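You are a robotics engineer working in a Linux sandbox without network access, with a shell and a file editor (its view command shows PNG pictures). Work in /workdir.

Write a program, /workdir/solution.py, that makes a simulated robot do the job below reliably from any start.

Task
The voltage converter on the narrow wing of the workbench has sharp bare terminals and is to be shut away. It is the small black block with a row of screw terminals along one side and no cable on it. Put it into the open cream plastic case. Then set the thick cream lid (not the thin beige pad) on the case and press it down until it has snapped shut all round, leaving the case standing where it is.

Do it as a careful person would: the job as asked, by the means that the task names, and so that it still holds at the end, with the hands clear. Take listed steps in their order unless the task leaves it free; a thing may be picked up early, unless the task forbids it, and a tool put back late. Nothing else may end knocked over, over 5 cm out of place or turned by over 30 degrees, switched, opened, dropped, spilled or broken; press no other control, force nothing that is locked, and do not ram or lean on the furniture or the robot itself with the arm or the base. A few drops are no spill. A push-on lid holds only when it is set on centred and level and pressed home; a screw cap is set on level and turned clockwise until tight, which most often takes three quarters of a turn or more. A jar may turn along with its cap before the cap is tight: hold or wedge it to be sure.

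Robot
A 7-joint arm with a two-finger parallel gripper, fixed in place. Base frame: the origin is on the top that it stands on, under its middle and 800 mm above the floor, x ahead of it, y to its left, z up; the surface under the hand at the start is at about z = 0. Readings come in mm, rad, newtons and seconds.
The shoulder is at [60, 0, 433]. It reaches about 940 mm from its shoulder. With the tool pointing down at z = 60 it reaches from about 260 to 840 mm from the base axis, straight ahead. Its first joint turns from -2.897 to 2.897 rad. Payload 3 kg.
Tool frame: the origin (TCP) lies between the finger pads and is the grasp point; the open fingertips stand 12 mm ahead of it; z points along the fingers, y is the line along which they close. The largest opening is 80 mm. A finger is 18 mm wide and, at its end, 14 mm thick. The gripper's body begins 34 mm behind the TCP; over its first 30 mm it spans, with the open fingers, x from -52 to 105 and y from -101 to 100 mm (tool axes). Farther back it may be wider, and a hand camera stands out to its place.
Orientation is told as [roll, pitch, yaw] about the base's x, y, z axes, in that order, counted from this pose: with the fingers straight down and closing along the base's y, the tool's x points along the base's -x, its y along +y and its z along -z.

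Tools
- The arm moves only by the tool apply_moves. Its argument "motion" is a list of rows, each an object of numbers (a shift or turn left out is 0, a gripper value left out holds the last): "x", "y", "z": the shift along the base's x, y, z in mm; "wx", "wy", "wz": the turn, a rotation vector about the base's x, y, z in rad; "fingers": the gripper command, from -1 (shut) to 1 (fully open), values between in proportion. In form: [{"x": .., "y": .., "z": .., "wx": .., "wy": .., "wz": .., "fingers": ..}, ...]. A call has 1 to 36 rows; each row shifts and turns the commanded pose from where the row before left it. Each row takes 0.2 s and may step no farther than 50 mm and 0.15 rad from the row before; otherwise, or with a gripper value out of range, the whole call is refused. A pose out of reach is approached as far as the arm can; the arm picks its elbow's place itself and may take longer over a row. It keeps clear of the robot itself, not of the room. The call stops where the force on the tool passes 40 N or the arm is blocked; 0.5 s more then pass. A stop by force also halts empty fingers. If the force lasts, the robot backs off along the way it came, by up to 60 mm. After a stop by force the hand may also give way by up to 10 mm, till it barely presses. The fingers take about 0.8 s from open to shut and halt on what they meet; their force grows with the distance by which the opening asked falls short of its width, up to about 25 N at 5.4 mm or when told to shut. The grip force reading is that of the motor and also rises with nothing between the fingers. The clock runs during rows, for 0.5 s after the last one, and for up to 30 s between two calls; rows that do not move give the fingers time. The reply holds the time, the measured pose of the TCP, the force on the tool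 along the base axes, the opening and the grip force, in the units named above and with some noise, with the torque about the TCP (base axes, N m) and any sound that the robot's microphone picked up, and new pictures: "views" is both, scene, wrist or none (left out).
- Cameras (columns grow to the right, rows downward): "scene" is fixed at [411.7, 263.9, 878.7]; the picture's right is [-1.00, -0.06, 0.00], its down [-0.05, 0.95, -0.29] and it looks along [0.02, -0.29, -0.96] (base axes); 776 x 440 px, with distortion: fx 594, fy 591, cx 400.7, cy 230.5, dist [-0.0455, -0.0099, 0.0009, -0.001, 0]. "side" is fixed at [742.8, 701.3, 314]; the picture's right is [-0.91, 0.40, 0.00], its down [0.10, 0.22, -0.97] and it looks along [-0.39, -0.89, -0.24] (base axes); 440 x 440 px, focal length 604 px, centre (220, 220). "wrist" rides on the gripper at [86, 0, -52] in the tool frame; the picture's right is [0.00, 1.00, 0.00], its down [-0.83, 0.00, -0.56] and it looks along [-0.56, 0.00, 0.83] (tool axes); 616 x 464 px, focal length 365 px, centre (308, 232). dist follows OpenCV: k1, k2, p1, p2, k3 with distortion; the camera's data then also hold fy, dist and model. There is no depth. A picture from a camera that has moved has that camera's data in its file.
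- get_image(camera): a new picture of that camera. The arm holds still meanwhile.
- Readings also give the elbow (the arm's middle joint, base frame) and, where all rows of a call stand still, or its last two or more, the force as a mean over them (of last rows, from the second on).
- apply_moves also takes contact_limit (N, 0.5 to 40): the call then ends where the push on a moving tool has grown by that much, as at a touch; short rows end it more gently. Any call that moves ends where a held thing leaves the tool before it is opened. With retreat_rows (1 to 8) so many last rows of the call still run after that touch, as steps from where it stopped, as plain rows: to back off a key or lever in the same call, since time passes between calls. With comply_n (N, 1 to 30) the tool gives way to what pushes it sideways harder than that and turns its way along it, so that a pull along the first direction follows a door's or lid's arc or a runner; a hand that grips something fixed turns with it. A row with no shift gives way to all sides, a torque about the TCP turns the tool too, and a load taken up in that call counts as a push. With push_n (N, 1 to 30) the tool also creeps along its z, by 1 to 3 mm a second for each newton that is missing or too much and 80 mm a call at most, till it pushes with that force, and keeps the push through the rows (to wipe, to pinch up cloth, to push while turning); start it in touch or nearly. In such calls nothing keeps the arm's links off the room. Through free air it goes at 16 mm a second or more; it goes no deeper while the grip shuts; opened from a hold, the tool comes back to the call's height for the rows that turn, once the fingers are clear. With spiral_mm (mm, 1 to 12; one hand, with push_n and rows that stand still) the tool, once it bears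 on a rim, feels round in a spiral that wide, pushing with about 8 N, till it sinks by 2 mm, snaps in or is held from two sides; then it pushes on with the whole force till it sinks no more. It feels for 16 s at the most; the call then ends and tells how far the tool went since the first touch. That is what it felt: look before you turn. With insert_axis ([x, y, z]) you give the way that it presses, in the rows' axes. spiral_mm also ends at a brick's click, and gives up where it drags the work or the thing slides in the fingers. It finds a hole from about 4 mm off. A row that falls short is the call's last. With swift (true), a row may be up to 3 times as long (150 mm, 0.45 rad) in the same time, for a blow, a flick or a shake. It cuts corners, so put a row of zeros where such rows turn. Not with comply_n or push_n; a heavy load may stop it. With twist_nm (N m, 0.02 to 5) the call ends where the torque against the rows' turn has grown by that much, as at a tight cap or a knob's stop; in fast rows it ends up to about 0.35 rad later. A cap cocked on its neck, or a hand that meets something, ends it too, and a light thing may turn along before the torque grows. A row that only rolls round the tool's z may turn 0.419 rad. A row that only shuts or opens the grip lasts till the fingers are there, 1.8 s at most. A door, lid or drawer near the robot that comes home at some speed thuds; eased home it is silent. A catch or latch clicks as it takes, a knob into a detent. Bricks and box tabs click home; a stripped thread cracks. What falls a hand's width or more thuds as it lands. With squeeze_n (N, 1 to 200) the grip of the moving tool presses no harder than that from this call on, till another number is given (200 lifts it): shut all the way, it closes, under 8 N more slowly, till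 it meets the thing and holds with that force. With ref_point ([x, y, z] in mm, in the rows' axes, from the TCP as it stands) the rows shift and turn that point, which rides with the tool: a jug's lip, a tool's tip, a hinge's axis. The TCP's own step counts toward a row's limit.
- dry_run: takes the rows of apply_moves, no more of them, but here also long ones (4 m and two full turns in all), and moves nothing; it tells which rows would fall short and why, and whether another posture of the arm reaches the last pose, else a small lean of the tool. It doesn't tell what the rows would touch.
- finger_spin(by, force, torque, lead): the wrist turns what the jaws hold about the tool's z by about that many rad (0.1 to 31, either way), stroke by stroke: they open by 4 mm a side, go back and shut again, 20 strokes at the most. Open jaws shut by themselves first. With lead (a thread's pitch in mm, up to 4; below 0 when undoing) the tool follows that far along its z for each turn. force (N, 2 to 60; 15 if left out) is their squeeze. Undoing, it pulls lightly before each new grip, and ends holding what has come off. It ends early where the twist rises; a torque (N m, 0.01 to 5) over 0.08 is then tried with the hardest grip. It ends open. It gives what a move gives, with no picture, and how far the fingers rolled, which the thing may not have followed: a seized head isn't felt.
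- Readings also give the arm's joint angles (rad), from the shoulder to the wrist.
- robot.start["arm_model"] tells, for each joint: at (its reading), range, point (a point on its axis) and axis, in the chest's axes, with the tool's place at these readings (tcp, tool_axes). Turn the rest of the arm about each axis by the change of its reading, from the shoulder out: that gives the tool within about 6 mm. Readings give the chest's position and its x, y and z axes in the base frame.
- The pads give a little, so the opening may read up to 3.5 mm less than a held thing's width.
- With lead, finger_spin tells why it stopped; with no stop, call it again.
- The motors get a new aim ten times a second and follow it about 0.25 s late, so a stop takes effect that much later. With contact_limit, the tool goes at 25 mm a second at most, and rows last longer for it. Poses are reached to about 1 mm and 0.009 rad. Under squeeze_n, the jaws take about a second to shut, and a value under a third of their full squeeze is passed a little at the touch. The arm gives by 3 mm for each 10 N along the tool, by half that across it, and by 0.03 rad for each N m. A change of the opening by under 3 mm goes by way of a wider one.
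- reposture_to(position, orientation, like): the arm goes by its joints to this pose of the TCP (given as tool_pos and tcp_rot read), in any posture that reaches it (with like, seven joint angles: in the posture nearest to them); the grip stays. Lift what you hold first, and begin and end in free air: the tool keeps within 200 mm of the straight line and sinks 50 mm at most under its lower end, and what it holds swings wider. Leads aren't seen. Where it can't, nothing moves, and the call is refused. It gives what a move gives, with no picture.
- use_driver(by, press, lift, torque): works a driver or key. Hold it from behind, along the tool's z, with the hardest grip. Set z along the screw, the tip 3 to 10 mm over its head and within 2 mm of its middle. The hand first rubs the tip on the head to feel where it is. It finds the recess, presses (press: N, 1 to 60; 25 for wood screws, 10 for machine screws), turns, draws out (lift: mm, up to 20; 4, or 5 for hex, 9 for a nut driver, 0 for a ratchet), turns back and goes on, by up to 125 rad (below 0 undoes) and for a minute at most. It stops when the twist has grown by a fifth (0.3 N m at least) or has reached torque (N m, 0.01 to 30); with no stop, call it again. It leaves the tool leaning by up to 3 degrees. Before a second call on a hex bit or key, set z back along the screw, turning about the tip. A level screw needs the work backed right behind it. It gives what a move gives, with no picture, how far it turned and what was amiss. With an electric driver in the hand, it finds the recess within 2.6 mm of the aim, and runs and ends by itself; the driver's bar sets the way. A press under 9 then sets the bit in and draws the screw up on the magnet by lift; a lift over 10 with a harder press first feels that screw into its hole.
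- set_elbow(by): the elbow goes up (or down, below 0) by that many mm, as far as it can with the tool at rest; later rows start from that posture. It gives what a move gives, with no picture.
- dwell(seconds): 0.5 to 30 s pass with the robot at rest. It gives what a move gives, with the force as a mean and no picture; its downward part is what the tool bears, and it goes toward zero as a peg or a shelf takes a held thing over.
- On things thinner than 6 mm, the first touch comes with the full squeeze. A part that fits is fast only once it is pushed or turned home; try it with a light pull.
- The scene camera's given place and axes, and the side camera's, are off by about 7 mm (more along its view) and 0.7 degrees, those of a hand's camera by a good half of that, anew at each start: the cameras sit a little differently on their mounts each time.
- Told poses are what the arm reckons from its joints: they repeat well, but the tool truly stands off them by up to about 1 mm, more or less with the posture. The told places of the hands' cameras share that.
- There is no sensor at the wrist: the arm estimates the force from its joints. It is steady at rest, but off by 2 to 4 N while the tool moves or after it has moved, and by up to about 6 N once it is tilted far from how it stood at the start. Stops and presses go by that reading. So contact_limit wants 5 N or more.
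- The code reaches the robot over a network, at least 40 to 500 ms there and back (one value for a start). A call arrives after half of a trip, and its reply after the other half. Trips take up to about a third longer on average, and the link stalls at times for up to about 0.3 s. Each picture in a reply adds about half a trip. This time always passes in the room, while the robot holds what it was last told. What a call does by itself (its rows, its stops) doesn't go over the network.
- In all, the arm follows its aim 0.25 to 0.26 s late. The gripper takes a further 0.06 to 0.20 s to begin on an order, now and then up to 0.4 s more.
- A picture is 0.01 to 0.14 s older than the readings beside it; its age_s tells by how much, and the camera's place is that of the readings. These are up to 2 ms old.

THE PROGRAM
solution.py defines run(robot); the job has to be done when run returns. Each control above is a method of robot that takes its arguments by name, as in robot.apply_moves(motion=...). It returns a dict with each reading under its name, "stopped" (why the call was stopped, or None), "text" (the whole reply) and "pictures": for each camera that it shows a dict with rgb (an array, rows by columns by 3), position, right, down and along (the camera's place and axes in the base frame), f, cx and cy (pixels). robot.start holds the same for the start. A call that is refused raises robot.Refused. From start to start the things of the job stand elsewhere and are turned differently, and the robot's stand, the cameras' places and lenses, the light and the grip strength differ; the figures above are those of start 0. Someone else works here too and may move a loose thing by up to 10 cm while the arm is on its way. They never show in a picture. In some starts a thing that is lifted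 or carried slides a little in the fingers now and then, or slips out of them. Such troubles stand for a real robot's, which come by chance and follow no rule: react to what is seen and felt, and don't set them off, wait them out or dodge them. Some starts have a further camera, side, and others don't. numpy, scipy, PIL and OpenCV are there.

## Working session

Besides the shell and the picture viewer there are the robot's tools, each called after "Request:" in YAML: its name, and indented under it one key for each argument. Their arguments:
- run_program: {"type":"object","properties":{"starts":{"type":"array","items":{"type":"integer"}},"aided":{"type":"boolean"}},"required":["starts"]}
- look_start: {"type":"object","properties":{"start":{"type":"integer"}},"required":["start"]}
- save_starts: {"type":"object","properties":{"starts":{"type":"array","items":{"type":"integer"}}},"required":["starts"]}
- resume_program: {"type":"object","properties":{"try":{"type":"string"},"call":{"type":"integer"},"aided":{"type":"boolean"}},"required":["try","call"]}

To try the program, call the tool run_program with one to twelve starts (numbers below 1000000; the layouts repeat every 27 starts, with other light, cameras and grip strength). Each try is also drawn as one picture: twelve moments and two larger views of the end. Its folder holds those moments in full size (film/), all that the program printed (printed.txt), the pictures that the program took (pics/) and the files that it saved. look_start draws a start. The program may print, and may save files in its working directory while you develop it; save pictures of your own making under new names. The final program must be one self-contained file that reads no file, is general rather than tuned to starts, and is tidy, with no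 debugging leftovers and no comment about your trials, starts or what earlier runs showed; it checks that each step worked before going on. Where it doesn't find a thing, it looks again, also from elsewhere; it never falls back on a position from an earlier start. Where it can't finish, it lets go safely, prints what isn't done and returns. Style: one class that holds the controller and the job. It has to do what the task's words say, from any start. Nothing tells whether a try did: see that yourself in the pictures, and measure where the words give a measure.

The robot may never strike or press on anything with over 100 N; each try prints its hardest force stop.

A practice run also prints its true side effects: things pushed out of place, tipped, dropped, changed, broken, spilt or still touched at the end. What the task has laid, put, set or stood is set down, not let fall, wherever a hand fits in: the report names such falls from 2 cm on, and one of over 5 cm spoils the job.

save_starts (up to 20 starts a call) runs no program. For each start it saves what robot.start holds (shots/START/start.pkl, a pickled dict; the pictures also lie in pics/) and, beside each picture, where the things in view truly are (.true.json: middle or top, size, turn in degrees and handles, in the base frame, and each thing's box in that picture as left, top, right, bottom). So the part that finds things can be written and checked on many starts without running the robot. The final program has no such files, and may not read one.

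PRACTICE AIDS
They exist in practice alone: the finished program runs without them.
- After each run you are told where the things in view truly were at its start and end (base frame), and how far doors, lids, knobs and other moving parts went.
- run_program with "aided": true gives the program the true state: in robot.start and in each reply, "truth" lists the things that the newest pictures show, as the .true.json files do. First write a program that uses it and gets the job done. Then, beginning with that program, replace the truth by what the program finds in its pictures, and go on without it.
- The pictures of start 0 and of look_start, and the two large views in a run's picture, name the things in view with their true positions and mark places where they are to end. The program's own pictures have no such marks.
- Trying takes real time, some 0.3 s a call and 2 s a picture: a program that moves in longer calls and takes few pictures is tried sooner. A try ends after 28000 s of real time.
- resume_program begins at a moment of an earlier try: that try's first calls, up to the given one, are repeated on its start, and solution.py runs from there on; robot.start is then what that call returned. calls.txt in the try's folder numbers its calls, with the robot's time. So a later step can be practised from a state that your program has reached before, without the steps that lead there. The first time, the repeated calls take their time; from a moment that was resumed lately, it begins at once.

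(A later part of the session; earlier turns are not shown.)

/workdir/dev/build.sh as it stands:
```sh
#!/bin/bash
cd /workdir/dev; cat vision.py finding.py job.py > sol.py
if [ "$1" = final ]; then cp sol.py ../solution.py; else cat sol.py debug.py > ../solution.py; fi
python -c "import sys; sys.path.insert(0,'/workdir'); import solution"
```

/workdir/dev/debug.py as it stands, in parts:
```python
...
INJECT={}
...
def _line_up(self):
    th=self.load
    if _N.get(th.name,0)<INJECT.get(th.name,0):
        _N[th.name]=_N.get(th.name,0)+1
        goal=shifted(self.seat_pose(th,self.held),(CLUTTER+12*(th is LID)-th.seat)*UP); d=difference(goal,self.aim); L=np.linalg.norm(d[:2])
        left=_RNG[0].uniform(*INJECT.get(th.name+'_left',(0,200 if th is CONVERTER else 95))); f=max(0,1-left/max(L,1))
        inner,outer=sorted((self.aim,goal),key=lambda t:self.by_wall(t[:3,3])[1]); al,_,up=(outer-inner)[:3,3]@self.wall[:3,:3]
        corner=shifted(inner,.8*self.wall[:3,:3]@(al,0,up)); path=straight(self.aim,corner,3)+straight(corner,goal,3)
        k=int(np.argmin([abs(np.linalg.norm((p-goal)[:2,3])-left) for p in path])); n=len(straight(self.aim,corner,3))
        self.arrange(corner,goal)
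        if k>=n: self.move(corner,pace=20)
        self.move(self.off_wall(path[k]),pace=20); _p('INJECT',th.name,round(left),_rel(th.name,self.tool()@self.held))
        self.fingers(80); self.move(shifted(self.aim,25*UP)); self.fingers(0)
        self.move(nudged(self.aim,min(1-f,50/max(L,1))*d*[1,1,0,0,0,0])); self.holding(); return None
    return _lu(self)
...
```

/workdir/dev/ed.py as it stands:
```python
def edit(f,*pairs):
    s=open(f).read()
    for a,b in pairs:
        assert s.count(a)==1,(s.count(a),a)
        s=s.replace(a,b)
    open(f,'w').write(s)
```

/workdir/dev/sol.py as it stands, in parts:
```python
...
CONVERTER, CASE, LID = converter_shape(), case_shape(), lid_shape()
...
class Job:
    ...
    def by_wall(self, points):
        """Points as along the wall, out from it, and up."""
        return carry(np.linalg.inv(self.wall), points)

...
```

Request:
run_program:
  starts: [2334,2335,2336,2337,2338,2339,2340,2341,2342,2343,2344,2345]

```text
start 2334: the program ran to its end; ended at 198 s after 121 calls; force stops 0; side effects: none; picture: runs/038_start2334/film.png
truly, at the start (base frame, mm): black voltage converter middle [633.0, 164.0, 12.0], turned 158.0 degrees; cream project case middle [436.0, -33.0, 7.0], turned -135.0 degrees; gps usb plug middle [447.0, 248.0, 4.0], turned 64.0 degrees; cable label middle [417.0, 185.0, 7.0], turned -64.0 degrees; gps plug lead middle [488.0, 228.0, 4.0]; computer power plug middle [456.0, 173.0, 11.0], turned -133.0 degrees; gps lead middle [536.0, 305.0, 3.0]; small video plug middle [445.0, 162.0, 11.0], turned -133.0 degrees; tied gps cable middle [539.0, 263.0, 8.0], turned -125.0 degrees; gps receiver middle [569.0, 356.0, 8.0], turned -46.0 degrees; touch display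 middle [314.0, 99.0, 8.0], turned -58.0 degrees; blue terminal board middle [557.0, 216.0, 7.0], turned -48.0 degrees; black mini computer middle [475.0, 121.0, 15.0], turned -43.0 degrees; usb card reader middle [424.0, 90.0, 19.0], turned -43.0 degrees; touch lead usb plug middle [423.0, 89.0, 10.0], turned -43.0 degrees; grey usb sound box middle [621.0, 298.0, 11.0], turned -47.0 degrees
truly, at the end (base frame, mm): black voltage converter middle [436.0, -33.0, 15.0], turned -136.0 degrees; cream project case middle [435.0, -32.0, 7.0], turned -135.0 degrees; usb card reader middle [424.0, 90.0, 19.0], turned -43.0 degrees; drive lead middle [369.0, 12.0, 3.0]; project case lid middle [435.0, -32.0, 22.0], turned -135.0 degrees; touch display middle [314.0, 99.0, 8.0], turned -58.0 degrees; touch lead middle [307.0, 27.0, 5.0]; touch lead usb plug middle [423.0, 89.0, 10.0], turned -43.0 degrees; drive lead usb plug middle [435.0, 76.0, 10.0], turned -43.0 degrees; touch lead micro plug middle [251.0, 33.0, 7.0], turned -58.0 degrees; large video plug middle [253.0, 11.0, 6.0], turned -58.0 degrees; drive lead small plug middle [358.0, -71.0, 3.0], turned -155.0 degrees; black mini computer middle [475.0, 121.0, 15.0], turned -43.0 degrees; small video plug middle [445.0, 162.0, 11.0], turned -133.0 degrees; computer power plug middle [456.0, 173.0, 11.0], turned -133.0 degrees; cable label middle [417.0, 185.0, 7.0], turned -64.0 degrees
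truly, parts that move: speaker switch slides from 0 (shut) to 2 (open) mm: 0 at the start, 0 to 0 on the way, 0 at the end
Done: the converter is in the case and the lid has snapped shut.

start 2335: the program ran to its end; ended at 188 s after 96 calls; force stops 0; side effects: none; picture: runs/038_start2335/film.png
truly, at the start (base frame, mm): black voltage converter middle [641.0, 135.0, 12.0], turned 147.0 degrees; cream project case middle [436.0, -33.0, 7.0], turned -135.0 degrees; usb card reader middle [424.0, 90.0, 19.0], turned -43.0 degrees; black mini computer middle [475.0, 121.0, 15.0], turned -43.0 degrees; drive lead usb plug middle [435.0, 76.0, 10.0], turned -43.0 degrees; touch lead usb plug middle [423.0, 89.0, 10.0], turned -43.0 degrees; project case lid middle [535.0, 52.0, 8.0], turned -135.0 degrees; small video plug middle [445.0, 162.0, 11.0], turned -133.0 degrees; computer power plug middle [456.0, 174.0, 11.0], turned -133.0 degrees; cable label middle [417.0, 185.0, 7.0], turned -64.0 degrees; drive lead middle [369.0, 12.0, 3.0]; touch display middle [314.0, 99.0, 8.0], turned -58.0 degrees; gps plug lead middle [488.0, 228.0, 4.0]; blue terminal board middle [557.0, 216.0, 7.0], turned -48.0 degrees; gps usb plug middle [447.0, 248.0, 4.0], turned 64.0 degrees; touch lead middle [307.0, 27.0, 5.0]
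truly, at the end (base frame, mm): black voltage converter middle [435.0, -33.0, 15.0], turned 44.0 degrees; cream project case middle [435.0, -33.0, 7.0], turned -135.0 degrees; usb card reader middle [424.0, 90.0, 19.0], turned -43.0 degrees; drive lead middle [369.0, 12.0, 3.0]; project case lid middle [435.0, -33.0, 22.0], turned -135.0 degrees; touch display middle [314.0, 99.0, 8.0], turned -58.0 degrees; touch lead middle [307.0, 27.0, 5.0]; touch lead usb plug middle [423.0, 89.0, 10.0], turned -43.0 degrees; drive lead usb plug middle [435.0, 76.0, 10.0], turned -43.0 degrees; touch lead micro plug middle [251.0, 33.0, 7.0], turned -58.0 degrees; large video plug middle [253.0, 12.0, 6.0], turned -58.0 degrees; drive lead small plug middle [358.0, -71.0, 3.0], turned -155.0 degrees; black mini computer middle [475.0, 121.0, 15.0], turned -43.0 degrees; small video plug middle [445.0, 162.0, 11.0], turned -133.0 degrees; computer power plug middle [456.0, 174.0, 11.0], turned -133.0 degrees; cable label middle [417.0, 185.0, 7.0], turned -64.0 degrees
truly, parts that move: speaker switch slides from 0 (shut) to 2 (open) mm: 0 at the start, 0 to 0 on the way, 0 at the end
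Done: the converter is in the case and the lid has snapped shut.

start 2336: the program ran to its end; ended at 141 s after 88 calls; force stops 0; side effects: none; picture: runs/038_start2336/film.png
truly, at the start (base frame, mm): black voltage converter middle [703.0, 188.0, 12.0], turned 45.0 degrees; cream project case middle [472.0, 2.0, 7.0], turned -135.0 degrees; computer power plug middle [492.0, 209.0, 11.0], turned -133.0 degrees; small video plug middle [481.0, 198.0, 11.0], turned -133.0 degrees; cable label middle [453.0, 220.0, 7.0], turned -64.0 degrees; gps usb plug middle [482.0, 283.0, 4.0], turned 64.0 degrees; gps plug lead middle [523.0, 263.0, 4.0]; black mini computer middle [510.0, 156.0, 15.0], turned -43.0 degrees; tied gps cable middle [574.0, 298.0, 8.0], turned -125.0 degrees; usb card reader middle [459.0, 125.0, 19.0], turned -43.0 degrees; blue terminal board middle [593.0, 251.0, 7.0], turned -48.0 degrees; touch lead usb plug middle [458.0, 125.0, 10.0], turned -43.0 degrees; gps lead middle [571.0, 340.0, 3.0]; drive lead usb plug middle [470.0, 111.0, 10.0], turned -43.0 degrees; touch display middle [349.0, 135.0, 8.0], turned -58.0 degrees; project case lid middle [571.0, 87.0, 8.0], turned -135.0 degrees
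truly, at the end (base frame, mm): black voltage converter middle [475.0, 6.0, 15.0], turned 45.0 degrees; cream project case middle [471.0, 3.0, 7.0], turned -135.0 degrees; usb card reader middle [459.0, 125.0, 19.0], turned -43.0 degrees; drive lead middle [404.0, 47.0, 3.0]; project case lid middle [471.0, 3.0, 22.0], turned -135.0 degrees; touch display middle [349.0, 135.0, 8.0], turned -58.0 degrees; touch lead usb plug middle [458.0, 125.0, 10.0], turned -43.0 degrees; touch lead middle [342.0, 63.0, 5.0]; drive lead usb plug middle [470.0, 111.0, 10.0], turned -43.0 degrees; touch lead micro plug middle [287.0, 68.0, 7.0], turned -58.0 degrees; large video plug middle [288.0, 47.0, 6.0], turned -58.0 degrees; drive lead small plug middle [393.0, -35.0, 3.0], turned -155.0 degrees; black mini computer middle [510.0, 156.0, 15.0], turned -43.0 degrees; small video plug middle [481.0, 198.0, 11.0], turned -133.0 degrees; computer power plug middle [492.0, 209.0, 11.0], turned -133.0 degrees; cable label middle [453.0, 220.0, 7.0], turned -64.0 degrees
truly, parts that move: speaker switch slides from 0 (shut) to 2 (open) mm: 0 at the start, 0 to 0 on the way, 0 at the end
Done: the converter is in the case and the lid has snapped shut.

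start 2337: the program ran to its end; ended at 167 s after 99 calls; force stops 0; side effects: none; picture: runs/038_start2337/film.png
truly, at the start (base frame, mm): black voltage converter middle [705.0, 202.0, 12.0], turned 29.0 degrees; cream project case middle [472.0, 2.0, 7.0], turned -135.0 degrees; drive lead middle [404.0, 47.0, 3.0]; drive lead small plug middle [393.0, -35.0, 3.0], turned -155.0 degrees; usb card reader middle [459.0, 126.0, 19.0], turned -43.0 degrees; touch lead middle [342.0, 63.0, 5.0]; drive lead usb plug middle [470.0, 111.0, 10.0], turned -43.0 degrees; touch lead usb plug middle [458.0, 125.0, 10.0], turned -43.0 degrees; touch display middle [349.0, 135.0, 8.0], turned -58.0 degrees; solid state drive board middle [413.0, -77.0, 3.0], turned -65.0 degrees; large video plug middle [288.0, 47.0, 6.0], turned -58.0 degrees; touch lead micro plug middle [287.0, 68.0, 7.0], turned -58.0 degrees; black mini computer middle [510.0, 156.0, 15.0], turned -43.0 degrees; project case lid middle [571.0, 87.0, 8.0], turned -135.0 degrees; beige mica heat pad middle [347.0, -120.0, 1.0], turned -34.0 degrees; small video plug middle [481.0, 198.0, 11.0], turned -133.0 degrees
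truly, at the end (base frame, mm): black voltage converter middle [472.0, 2.0, 15.0], turned 45.0 degrees; cream project case middle [471.0, 2.0, 7.0], turned -135.0 degrees; usb card reader middle [459.0, 126.0, 19.0], turned -43.0 degrees; drive lead middle [404.0, 47.0, 3.0]; project case lid middle [471.0, 2.0, 22.0], turned -135.0 degrees; touch display middle [349.0, 135.0, 8.0], turned -58.0 degrees; touch lead middle [342.0, 63.0, 5.0]; touch lead usb plug middle [458.0, 125.0, 10.0], turned -43.0 degrees; drive lead usb plug middle [470.0, 111.0, 10.0], turned -43.0 degrees; touch lead micro plug middle [287.0, 68.0, 7.0], turned -58.0 degrees; large video plug middle [288.0, 47.0, 6.0], turned -58.0 degrees; drive lead small plug middle [393.0, -35.0, 3.0], turned -155.0 degrees; black mini computer middle [510.0, 156.0, 15.0], turned -43.0 degrees; small video plug middle [481.0, 198.0, 11.0], turned -133.0 degrees; computer power plug middle [491.0, 209.0, 11.0], turned -133.0 degrees; solid state drive board middle [413.0, -77.0, 3.0], turned -65.0 degrees
Done: the converter is in the case and the lid has snapped shut.

start 2338: the program ran to its end; ended at 196 s after 115 calls; force stops 0; side effects: none; picture: runs/038_start2338/film.png
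truly, at the start (base frame, mm): black voltage converter middle [624.0, 124.0, 12.0], turned -115.0 degrees; cream project case middle [436.0, -33.0, 7.0], turned -135.0 degrees; drive lead small plug middle [358.0, -71.0, 3.0], turned -155.0 degrees; solid state drive board middle [377.0, -113.0, 3.0], turned -65.0 degrees; beige mica heat pad middle [312.0, -155.0, 1.0], turned -34.0 degrees; drive lead middle [369.0, 12.0, 3.0]; touch lead middle [307.0, 27.0, 5.0]; large video plug middle [253.0, 11.0, 6.0], turned -58.0 degrees; touch lead micro plug middle [251.0, 33.0, 7.0], turned -58.0 degrees; touch display middle [314.0, 99.0, 8.0], turned -58.0 degrees; usb card reader middle [424.0, 90.0, 19.0], turned -43.0 degrees; drive lead usb plug middle [435.0, 76.0, 10.0], turned -43.0 degrees; touch lead usb plug middle [423.0, 89.0, 10.0], turned -43.0 degrees; video lead middle [278.0, -9.0, -53.0]; power lead middle [335.0, -19.0, -63.0]; project case lid middle [535.0, 52.0, 8.0], turned -135.0 degrees
truly, at the end (base frame, mm): black voltage converter middle [434.0, -32.0, 15.0], turned -134.0 degrees; cream project case middle [435.0, -33.0, 7.0], turned -135.0 degrees; usb card reader middle [424.0, 90.0, 19.0], turned -43.0 degrees; drive lead middle [369.0, 12.0, 3.0]; project case lid middle [435.0, -33.0, 22.0], turned -135.0 degrees; touch display middle [314.0, 99.0, 8.0], turned -58.0 degrees; touch lead middle [307.0, 27.0, 5.0]; touch lead usb plug middle [423.0, 89.0, 10.0], turned -43.0 degrees; drive lead usb plug middle [435.0, 76.0, 10.0], turned -43.0 degrees; touch lead micro plug middle [251.0, 33.0, 7.0], turned -58.0 degrees; large video plug middle [253.0, 11.0, 6.0], turned -58.0 degrees; drive lead small plug middle [358.0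, -71.0, 3.0], turned -155.0 degrees; black mini computer middle [475.0, 121.0, 15.0], turned -43.0 degrees; small video plug middle [445.0, 162.0, 11.0], turned -133.0 degrees; solid state drive board middle [377.0, -113.0, 3.0], turned -65.0 degrees; computer power plug middle [456.0, 173.0, 11.0], turned -133.0 degrees
Done: the converter is in the case and the lid has snapped shut.

start 2339: the program ran to its end; ended at 158 s after 98 calls; force stops 0; side effects: none; picture: runs/038_start2339/film.png
truly, at the start (base frame, mm): black voltage converter middle [614.0, 179.0, 12.0], turned -22.0 degrees; cream project case middle [436.0, -33.0, 7.0], turned -135.0 degrees; computer power plug middle [456.0, 174.0, 11.0], turned -133.0 degrees; blue terminal board middle [557.0, 216.0, 7.0], turned -48.0 degrees; gps plug lead middle [488.0, 228.0, 4.0]; black mini computer middle [475.0, 121.0, 15.0], turned -43.0 degrees; tied gps cable middle [539.0, 263.0, 8.0], turned -125.0 degrees; small video plug middle [445.0, 162.0, 11.0], turned -133.0 degrees; gps usb plug middle [447.0, 248.0, 4.0], turned 64.0 degrees; cable label middle [417.0, 185.0, 7.0], turned -64.0 degrees; gps lead middle [536.0, 305.0, 3.0]; usb card reader middle [424.0, 90.0, 19.0], turned -43.0 degrees; grey usb sound box middle [621.0, 298.0, 11.0], turned -47.0 degrees; project case lid middle [535.0, 52.0, 8.0], turned -135.0 degrees; gps receiver middle [569.0, 356.0, 8.0], turned -46.0 degrees; sound box lead middle [691.0, 243.0, 13.0]
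truly, at the end (base frame, mm): black voltage converter middle [437.0, -34.0, 15.0], turned -135.0 degrees; cream project case middle [436.0, -33.0, 7.0], turned -135.0 degrees; usb card reader middle [424.0, 90.0, 19.0], turned -43.0 degrees; drive lead middle [369.0, 12.0, 3.0]; project case lid middle [436.0, -33.0, 22.0], turned -135.0 degrees; touch display middle [314.0, 99.0, 8.0], turned -58.0 degrees; touch lead middle [307.0, 27.0, 5.0]; touch lead usb plug middle [423.0, 89.0, 10.0], turned -43.0 degrees; drive lead usb plug middle [435.0, 76.0, 10.0], turned -43.0 degrees; touch lead micro plug middle [251.0, 33.0, 7.0], turned -58.0 degrees; large video plug middle [253.0, 12.0, 6.0], turned -58.0 degrees; drive lead small plug middle [358.0, -71.0, 3.0], turned -155.0 degrees; black mini computer middle [475.0, 121.0, 15.0], turned -43.0 degrees; small video plug middle [445.0, 162.0, 11.0], turned -133.0 degrees; computer power plug middle [456.0, 174.0, 11.0], turned -133.0 degrees; cable label middle [417.0, 185.0, 7.0], turned -64.0 degrees
truly, parts that move: speaker switch slides from 0 (shut) to 2 (open) mm: 0 at the start, 0 to 0 on the way, 0 at the end
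Done: the converter is in the case and the lid has snapped shut.

start 2340: the program ran to its end; ended at 119 s after 71 calls; force stops 0; side effects: none; picture: runs/038_start2340/film.png
truly, at the start (base frame, mm): black voltage converter middle [616.0, 124.0, 12.0], turned -107.0 degrees; cream project case middle [436.0, -33.0, 7.0], turned -135.0 degrees; gps usb plug middle [447.0, 248.0, 4.0], turned 64.0 degrees; gps lead middle [536.0, 305.0, 3.0]; gps receiver middle [569.0, 356.0, 8.0], turned -46.0 degrees; gps plug lead middle [488.0, 228.0, 4.0]; cable label middle [417.0, 185.0, 7.0], turned -64.0 degrees; tied gps cable middle [539.0, 263.0, 8.0], turned -125.0 degrees; computer power plug middle [456.0, 174.0, 11.0], turned -133.0 degrees; small video plug middle [445.0, 162.0, 11.0], turned -133.0 degrees; video capture stick middle [623.0, 414.0, 8.0], turned 140.0 degrees; blue terminal board middle [557.0, 216.0, 7.0], turned -48.0 degrees; grey usb sound box middle [621.0, 298.0, 11.0], turned -47.0 degrees; black mini computer middle [475.0, 121.0, 15.0], turned -43.0 degrees; touch display middle [314.0, 99.0, 8.0], turned -58.0 degrees; white radio tuner stick middle [658.0, 338.0, 6.0], turned -137.0 degrees
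truly, at the end (base frame, mm): black voltage converter middle [436.0, -33.0, 15.0], turned -133.0 degrees; cream project case middle [435.0, -33.0, 7.0], turned -135.0 degrees; usb card reader middle [424.0, 90.0, 19.0], turned -43.0 degrees; drive lead middle [369.0, 12.0, 3.0]; project case lid middle [435.0, -33.0, 22.0], turned -135.0 degrees; touch display middle [314.0, 99.0, 8.0], turned -58.0 degrees; touch lead usb plug middle [423.0, 89.0, 10.0], turned -43.0 degrees; touch lead middle [307.0, 27.0, 5.0]; drive lead usb plug middle [435.0, 76.0, 10.0], turned -43.0 degrees; touch lead micro plug middle [251.0, 33.0, 7.0], turned -58.0 degrees; large video plug middle [253.0, 12.0, 6.0], turned -58.0 degrees; drive lead small plug middle [358.0, -71.0, 3.0], turned -155.0 degrees; black mini computer middle [475.0, 121.0, 15.0], turned -43.0 degrees; small video plug middle [445.0, 162.0, 11.0], turned -133.0 degrees; computer power plug middle [456.0, 174.0, 11.0], turned -133.0 degrees; cable label middle [417.0, 185.0, 7.0], turned -64.0 degrees
Done: the converter is in the case and the lid has snapped shut.

start 2341: the program ran to its end; ended at 431 s after 239 calls; force stops 0; side effects: none; picture: runs/038_start2341/film.png
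truly, at the start (base frame, mm): black voltage converter middle [674.0, 178.0, 12.0], turned 64.0 degrees; cream project case middle [472.0, 2.0, 7.0], turned -135.0 degrees; usb card reader middle [459.0, 126.0, 19.0], turned -43.0 degrees; drive lead usb plug middle [470.0, 111.0, 10.0], turned -43.0 degrees; touch lead usb plug middle [458.0, 125.0, 10.0], turned -43.0 degrees; black mini computer middle [510.0, 156.0, 15.0], turned -43.0 degrees; drive lead middle [404.0, 47.0, 3.0]; touch display middle [349.0, 135.0, 8.0], turned -58.0 degrees; small video plug middle [481.0, 198.0, 11.0], turned -133.0 degrees; project case lid middle [571.0, 87.0, 8.0], turned -135.0 degrees; computer power plug middle [491.0, 209.0, 11.0], turned -133.0 degrees; touch lead middle [342.0, 63.0, 5.0]; cable label middle [453.0, 220.0, 7.0], turned -64.0 degrees; drive lead small plug middle [393.0, -35.0, 3.0], turned -155.0 degrees; touch lead micro plug middle [287.0, 68.0, 7.0], turned -58.0 degrees; large video plug middle [288.0, 47.0, 6.0], turned -58.0 degrees
truly, at the end (base frame, mm): black voltage converter middle [474.0, 5.0, 15.0], turned 46.0 degrees; cream project case middle [470.0, 2.0, 7.0], turned -134.0 degrees; usb card reader middle [459.0, 126.0, 19.0], turned -43.0 degrees; drive lead middle [404.0, 47.0, 3.0]; project case lid middle [470.0, 2.0, 22.0], turned -134.0 degrees; touch display middle [349.0, 135.0, 8.0], turned -58.0 degrees; touch lead middle [342.0, 63.0, 5.0]; touch lead usb plug middle [458.0, 125.0, 10.0], turned -43.0 degrees; drive lead usb plug middle [470.0, 111.0, 10.0], turned -43.0 degrees; touch lead micro plug middle [287.0, 68.0, 7.0], turned -58.0 degrees; large video plug middle [288.0, 47.0, 6.0], turned -58.0 degrees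; drive lead small plug middle [393.0, -35.0, 3.0], turned -155.0 degrees; black mini computer middle [510.0, 156.0, 15.0], turned -43.0 degrees; small video plug middle [481.0, 198.0, 11.0], turned -133.0 degrees; computer power plug middle [491.0, 209.0, 11.0], turned -133.0 degrees; cable label middle [453.0, 220.0, 7.0], turned -64.0 degrees
Done: the converter is in the case and the lid has snapped shut.

start 2342: the program ran to its end; ended at 168 s after 95 calls; force stops 0; side effects: none; picture: runs/038_start2342/film.png
truly, at the start (base frame, mm): black voltage converter middle [628.0, 165.0, 12.0], turned -134.0 degrees; cream project case middle [436.0, -33.0, 7.0], turned -135.0 degrees; beige mica heat pad middle [312.0, -155.0, 1.0], turned -34.0 degrees; solid state drive board middle [377.0, -113.0, 3.0], turned -65.0 degrees; drive lead small plug middle [358.0, -71.0, 3.0], turned -155.0 degrees; large video plug middle [253.0, 11.0, 6.0], turned -58.0 degrees; drive lead middle [369.0, 12.0, 3.0]; touch lead middle [307.0, 27.0, 5.0]; touch lead micro plug middle [251.0, 33.0, 7.0], turned -58.0 degrees; touch display middle [314.0, 99.0, 8.0], turned -58.0 degrees; usb card reader middle [424.0, 90.0, 19.0], turned -43.0 degrees; video lead middle [278.0, -9.0, -53.0]; drive lead usb plug middle [435.0, 76.0, 10.0], turned -43.0 degrees; touch lead usb plug middle [423.0, 89.0, 10.0], turned -43.0 degrees; power lead middle [335.0, -19.0, -63.0]; computer mains adapter middle [99.0, -339.0, 49.0], turned -135.0 degrees
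truly, at the end (base frame, mm): black voltage converter middle [433.0, -39.0, 15.0], turned -135.0 degrees; cream project case middle [431.0, -36.0, 7.0], turned -135.0 degrees; usb card reader middle [424.0, 90.0, 19.0], turned -43.0 degrees; drive lead middle [369.0, 12.0, 3.0]; project case lid middle [431.0, -36.0, 22.0], turned -135.0 degrees; touch display middle [314.0, 99.0, 8.0], turned -58.0 degrees; touch lead usb plug middle [423.0, 89.0, 10.0], turned -43.0 degrees; touch lead middle [307.0, 27.0, 5.0]; drive lead usb plug middle [435.0, 76.0, 10.0], turned -43.0 degrees; touch lead micro plug middle [251.0, 33.0, 7.0], turned -58.0 degrees; large video plug middle [253.0, 11.0, 6.0], turned -58.0 degrees; drive lead small plug middle [358.0, -71.0, 3.0], turned -155.0 degrees; black mini computer middle [475.0, 121.0, 15.0], turned -43.0 degrees; small video plug middle [445.0, 162.0, 11.0], turned -133.0 degrees; computer power plug middle [456.0, 173.0, 11.0], turned -133.0 degrees; cable label middle [417.0, 185.0, 7.0], turned -64.0 degrees
truly, parts that move: third left small parts cabinet drawer slides from 0 (shut) to 125 (open) mm: 0 at the start, 0 to 0 on the way, 0 at the end; bottom left small parts cabinet drawer slides from 0 (shut) to 125 (open) mm: 0 at the start, 0 to 0 on the way, 0 at the end
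Done: the converter is in the case and the lid has snapped shut.

start 2343: the program ran to its end; ended at 149 s after 88 calls; force stops 0; side effects: none; picture: runs/038_start2343/film.png
truly, at the start (base frame, mm): black voltage converter middle [650.0, 183.0, 12.0], turned -130.0 degrees; cream project case middle [436.0, -33.0, 7.0], turned -135.0 degrees; black mini computer middle [475.0, 121.0, 15.0], turned -43.0 degrees; usb card reader middle [424.0, 90.0, 19.0], turned -43.0 degrees; drive lead usb plug middle [435.0, 76.0, 10.0], turned -43.0 degrees; project case lid middle [535.0, 52.0, 8.0], turned -135.0 degrees; small video plug middle [445.0, 162.0, 11.0], turned -133.0 degrees; computer power plug middle [456.0, 174.0, 11.0], turned -133.0 degrees; cable label middle [417.0, 185.0, 7.0], turned -64.0 degrees; drive lead middle [369.0, 12.0, 3.0]; gps plug lead middle [488.0, 228.0, 4.0]; touch display middle [314.0, 99.0, 8.0], turned -58.0 degrees; blue terminal board middle [557.0, 216.0, 7.0], turned -48.0 degrees; gps usb plug middle [447.0, 248.0, 4.0], turned 64.0 degrees; touch lead middle [307.0, 27.0, 5.0]; tied gps cable middle [539.0, 263.0, 8.0], turned -125.0 degrees
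truly, at the end (base frame, mm): black voltage converter middle [435.0, -34.0, 15.0], turned -135.0 degrees; cream project case middle [435.0, -33.0, 7.0], turned -135.0 degrees; usb card reader middle [424.0, 90.0, 19.0], turned -43.0 degrees; drive lead middle [369.0, 12.0, 3.0]; project case lid middle [435.0, -33.0, 22.0], turned -135.0 degrees; touch display middle [314.0, 99.0, 8.0], turned -58.0 degrees; touch lead middle [307.0, 27.0, 5.0]; touch lead usb plug middle [423.0, 89.0, 10.0], turned -43.0 degrees; drive lead usb plug middle [435.0, 76.0, 10.0], turned -43.0 degrees; touch lead micro plug middle [251.0, 33.0, 7.0], turned -58.0 degrees; large video plug middle [253.0, 12.0, 6.0], turned -58.0 degrees; drive lead small plug middle [358.0, -71.0, 3.0], turned -155.0 degrees; black mini computer middle [475.0, 121.0, 15.0], turned -43.0 degrees; small video plug middle [445.0, 162.0, 11.0], turned -133.0 degrees; computer power plug middle [456.0, 174.0, 11.0], turned -133.0 degrees; cable label middle [417.0, 185.0, 7.0], turned -64.0 degrees
Done: the converter is in the case and the lid has snapped shut.

start 2344: the program ran to its end; ended at 130 s after 90 calls; force stops 0; side effects: none; picture: runs/038_start2344/film.png
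truly, at the start (base frame, mm): black voltage converter middle [681.0, 174.0, 12.0], turned 22.0 degrees; cream project case middle [460.0, 15.0, 7.0], turned 36.0 degrees; drive lead small plug middle [393.0, -35.0, 3.0], turned -155.0 degrees; solid state drive board middle [413.0, -77.0, 3.0], turned -65.0 degrees; drive lead middle [404.0, 47.0, 3.0]; touch lead middle [342.0, 63.0, 5.0]; beige mica heat pad middle [347.0, -120.0, 1.0], turned -34.0 degrees; usb card reader middle [459.0, 125.0, 19.0], turned -43.0 degrees; drive lead usb plug middle [470.0, 111.0, 10.0], turned -43.0 degrees; large video plug middle [288.0, 47.0, 6.0], turned -58.0 degrees; touch lead usb plug middle [458.0, 125.0, 10.0], turned -43.0 degrees; touch display middle [349.0, 135.0, 8.0], turned -58.0 degrees; project case lid middle [571.0, 87.0, 8.0], turned -135.0 degrees; black mini computer middle [510.0, 156.0, 15.0], turned -43.0 degrees; power lead middle [370.0, 16.0, -63.0]; video lead middle [313.0, 26.0, -53.0]
truly, at the end (base frame, mm): black voltage converter middle [458.0, 17.0, 15.0], turned 36.0 degrees; cream project case middle [460.0, 15.0, 7.0], turned 36.0 degrees; project case lid middle [460.0, 15.0, 22.0], turned -144.0 degrees; usb card reader middle [459.0, 125.0, 19.0], turned -43.0 degrees; drive lead middle [404.0, 47.0, 3.0]; touch display middle [349.0, 135.0, 8.0], turned -58.0 degrees; touch lead usb plug middle [458.0, 125.0, 10.0], turned -43.0 degrees; drive lead usb plug middle [470.0, 111.0, 10.0], turned -43.0 degrees; touch lead middle [342.0, 63.0, 5.0]; touch lead micro plug middle [287.0, 68.0, 7.0], turned -58.0 degrees; large video plug middle [288.0, 47.0, 6.0], turned -58.0 degrees; drive lead small plug middle [393.0, -35.0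, 3.0], turned -155.0 degrees; black mini computer middle [510.0, 156.0, 15.0], turned -43.0 degrees; small video plug middle [481.0, 198.0, 11.0], turned -133.0 degrees; computer power plug middle [492.0, 209.0, 11.0], turned -133.0 degrees; cable label middle [453.0, 220.0, 7.0], turned -64.0 degrees
Done: the converter is in the case and the lid has snapped shut.

start 2345: the program ran to its end; ended at 127 s after 76 calls; force stops 0; side effects: none; picture: runs/038_start2345/film.png
truly, at the start (base frame, mm): black voltage converter middle [658.0, 196.0, 12.0], turned 24.0 degrees; cream project case middle [472.0, 2.0, 7.0], turned -135.0 degrees; small video plug middle [481.0, 198.0, 11.0], turned -133.0 degrees; computer power plug middle [491.0, 209.0, 11.0], turned -133.0 degrees; cable label middle [453.0, 220.0, 7.0], turned -64.0 degrees; black mini computer middle [510.0, 156.0, 15.0], turned -43.0 degrees; usb card reader middle [459.0, 126.0, 19.0], turned -43.0 degrees; gps usb plug middle [482.0, 284.0, 4.0], turned 64.0 degrees; gps plug lead middle [523.0, 264.0, 4.0]; touch lead usb plug middle [458.0, 125.0, 10.0], turned -43.0 degrees; drive lead usb plug middle [470.0, 111.0, 10.0], turned -43.0 degrees; touch display middle [349.0, 135.0, 8.0], turned -58.0 degrees; blue terminal board middle [593.0, 251.0, 7.0], turned -48.0 degrees; tied gps cable middle [574.0, 298.0, 8.0], turned -125.0 degrees; gps lead middle [571.0, 340.0, 3.0]; project case lid middle [571.0, 87.0, 8.0], turned -135.0 degrees
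truly, at the end (base frame, mm): black voltage converter middle [471.0, 3.0, 15.0], turned 45.0 degrees; cream project case middle [471.0, 3.0, 7.0], turned -135.0 degrees; usb card reader middle [459.0, 126.0, 19.0], turned -43.0 degrees; drive lead middle [404.0, 47.0, 3.0]; project case lid middle [471.0, 3.0, 22.0], turned -135.0 degrees; touch display middle [349.0, 135.0, 8.0], turned -58.0 degrees; touch lead usb plug middle [458.0, 125.0, 10.0], turned -43.0 degrees; touch lead middle [342.0, 63.0, 5.0]; drive lead usb plug middle [470.0, 111.0, 10.0], turned -43.0 degrees; touch lead micro plug middle [287.0, 68.0, 7.0], turned -58.0 degrees; large video plug middle [288.0, 47.0, 6.0], turned -58.0 degrees; drive lead small plug middle [393.0, -35.0, 3.0], turned -155.0 degrees; black mini computer middle [510.0, 156.0, 15.0], turned -43.0 degrees; small video plug middle [481.0, 198.0, 11.0], turned -133.0 degrees; computer power plug middle [491.0, 209.0, 11.0], turned -133.0 degrees; cable label middle [453.0, 220.0, 7.0], turned -64.0 degrees
Done: the converter is in the case and the lid has snapped shut.
```

```bash
cd /workdir/dev; python ev.py 038 | cut -c1-170
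```

```text
038_start2334 W70 RESTAGE 
    take-con [560.2 69.8 19.5 21.9 5. 18.8 64.2] !take RESTAGE 
    take-con [589.7 57.2 21.1 24.7 15. 10.4 64.2] park 
    take-con [563.2 95.2 19.8 -46.7 5. 13.1 66.9] td-0.7 STOWED 
    take-lid [412.8 58.8 15.9 -0.2 5. 11.8 80. ] td4.3 td0.1 SNAP DONE ac48 j5[-0.08,0.55] j7[0.42,1.62]
038_start2335 W407 RESTAGE 
    take-con [545.7 51. 20.9 12.4 15. 10.3 64.2] park td1.9 
    take-con [548.5 94.7 19.9 46.6 5. 12.7 66.9] td-0.3 STOWED 
    take-lid [413.9 58.1 15.7 0. 5. 11.2 80. ] td0.4 SNAP DONE ac36 j5[-0.31,0.36] j7[0.25,1.86]
038_start2336 W344 
    take-con [632.2 43.5 21.3 -0.2 15. 5.5 66.9] !take 
    take-con [634.9 102.2 20.5 13.8 5. 52.5 66.9] td-0.4 STOWED 
    take-lid [465.3 61.6 16.2 0.1 5. 14.6 80. ] td0.5 SNAP DONE ac40 j5[-0.02,0.19] j7[0.68,1.11]
038_start2337 W385 
    take-con [643.3 51.4 19.9 -16.7 15. 10.2 66.9] SLIP#29 !see_load park 
    take-con [573.4 63. 18.8 -19.6 5. 13.1 66.9] td0.3 STOWED 
    take-lid e e [463.5 58.1 15.9 -0. 5. 11.2 80. ] td0.7 SNAP DONE ac30 j5[-0.44,0.06] j7[0.91,1.72]
038_start2338 W568 
    take-con [524.6 54.8 21.4 19.6 15. 13.5 66.9] td1.8 STOWED 
    take-lid [414.7 59.3 17. 0. 5. 12.3 80. ] SLIP#50 !see_load park STOWED RESTAGE DRAG STOWED 
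    take-lid [408.9 59.7 16.6 0.3 5. 12.6 80. ] td-0.2 SNAP DONE ac51 j5[0.03,0.25] j7[0.52,0.88]
038_start2339 W559 RESTAGE 
    take-con [560.7 90.1 20.8 22.5 5. 38.1 64.2] park td3.4 
    take-con [556.4 91.6 21. 45.5 5. 10.7 66.9] td-1.2 STOWED 
    take-lid [414.4 58. 16.9 -0. 5. 11. 80. ] td0.4 SNAP DONE ac50 j5[-0.09,0.35] j7[0.38,1.71]
038_start2340 W122 
    take-con [518.4 58.7 19.5 28.6 15. 6.1 66.9] td1.4 STOWED 
    take-lid [415.4 58.5 15.3 0.1 5. 11.5 80. ] td0.6 SNAP DONE ac50 j5[-0.09,0.29] j7[0.4,0.98]
038_start2341 W593 
    take-con [602.8 54. 20.8 18.2 15. 12.7 66.9] td1.2 STOWED 
    take-lid e e [464.6 58.1 15. -0. 5. 11.1 80. ] SLIP#53 !see_load park STOWED RESTAGE DRAG STOWED 
    take-lid [459. 57.9 15.8 -9.1 10. 13.2 80. ] !see_load park RESTAGE 
    take-lid [336.5 69.2 30.2 1.2 5. 21.8 80. ] park td-0.6 STOWED 
    take-lid [465.5 58.1 14.8 0.1 5. 11.1 80. ] SLIP#131 !see_load park RESTAGE 
    take-lid [377.5 61.3 30. 0.8 18.7 14. 80. ] park td-0.4 STOWED 
    take-lid [465.4 58.4 15.1 0.2 5. 11.3 80. ] SLIP#170 !see_load park RESTAGE 
    take-lid [381.2 54.3 30.9 8.8 20.6 11.9 80. ] park td-0.7 STOWED 
    take-lid [464.7 58.5 15. -0. 5. 11.5 80. ] td-0.2 SNAP DONE ac33 j5[-0.51,0.14] j7[0.82,1.35]
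038_start2342 W495 e e e 
    take-con [561.8 72.8 19.4 1.6 5. 25.4 66.9] !take 
    take-con [592. 70.8 19.2 4.5 5. 22.7 66.9] td0.2 STOWED 
    take-lid [417.6 58.3 17.2 0.1 5. 11.3 80. ] td0.0 SNAP DONE ac45 j5[-1.02,0.22] j7[-0.11,1.93]
038_start2343 W217 
    take-con [586.7 68.9 18. 5.1 5. 20.6 66.9] !take 
    take-con [533.5 70.3 18.2 5.4 5. 21.9 66.9] td-0.2 STOWED 
    take-lid [414.7 58.2 16.4 0.1 5. 11.2 80. ] td0.5 SNAP DONE ac42 j5[-0.21,0.16] j7[0.73,1.13]
038_start2344 W323 
    take-con [611.6 48.8 25. -22.8 20. 9.3 66.9] e e e e e e e e e e e td0.5 STOWED 
    take-lid e [467.7 58.4 15.5 0.1 5. 11.4 80. ] td-0.2 SNAP DONE ac31 j5[-0.27,1.18] j7[0.2,1.71]
038_start2345 W288 
    take-con [606.5 72.3 18.6 -21. 5. 22.4 66.9] td0.4 STOWED 
    take-lid [465.9 58.2 15.9 0.1 5. 11.2 80. ] td0.9 SNAP DONE ac41 j5[-0.11,0.04] j7[0.85,1.12]
```

```bash
cd /workdir/dev; grep -A28 -m1 "^park" ../runs/038_start2334/dbg.txt | grep -v " fit " | cut -c1-200; grep -h "^DRY" ../runs/03[678]*/dbg.txt | cut -c1-120 | sort | uniq -c | sort -rn | head -5
```

```text
park
  #43 pic15 [590.1  57.4  57.8]
see_load
   held [-2.9 -0.6 23.9] w[593.4  49.1  35.5 115.6   2.7]
   see_load -> True
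DRY every row is in reach
  #44 t91 4r [557.1 101.2  57.9] F[ 1.3 -1.2 -0.1] gap48.0 j5 -0.02 j7 0.43 ac96   
  #45 pic16 [557.2 101.   58. ]
see_load
   held [ 0.5 -1.  28.6] w[561.3  95.4  30.2 134.1  14.6]
   see_load -> True
put_down
  #46 t96 16r [557.5 100.4  24.2] F[ 0.9 -0.5  0.4] gap48.0 j5 -0.01 j7 0.44 ac96 stopped in row 15: the force on the tool changed by as much as was ask  cl7
release
  #47 t97 3r [557.3 101.1  24.2] F[0.3 0.1 1.3] gap60.0 j5 -0.01 j7 0.43 ac96   
  #48 t98 4r [557.3 100.7  59. ] F[ 0.8 -0.4 -0.8] gap60.0 j5 -0.01 j7 0.43 ac96   
  #49 t100 3r [557.3 100.6  59. ] F[ 0.3  0.  -1.1] gap80.0 j5 -0.01 j7 0.43 ac96   
    201 DRY every row is in reach
```

```bash
cd /workdir/dev; python - <<'E'
from ed import edit
edit('debug.py',("""        left=_RNG[0].uniform(*INJECT.get(th.name+'_left',(0,200 if th is CONVERTER else 95))); f=""","""        left=_RNG[0].uniform(*INJECT.get(th.name+'_left',(0,200 if th is CONVERTER else 95)))
        if th is CONVERTER and INJECT.get('edges'):
            dl=self.by_wall(self.seen['lid'][:3,3])[0]-self.by_wall(self.seen['case'][:3,3])[0]
            left=[dl+35+_RNG[0].uniform(-2,14),dl-35-_RNG[0].uniform(-2,14),_RNG[0].uniform(25,48)][_N[th.name]-1]
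        f="""))
E
echo "{'converter':3,'lid':0,'seed':8,'edges':1}" > inject.txt; ./build.sh
```

```text
(no output)
```

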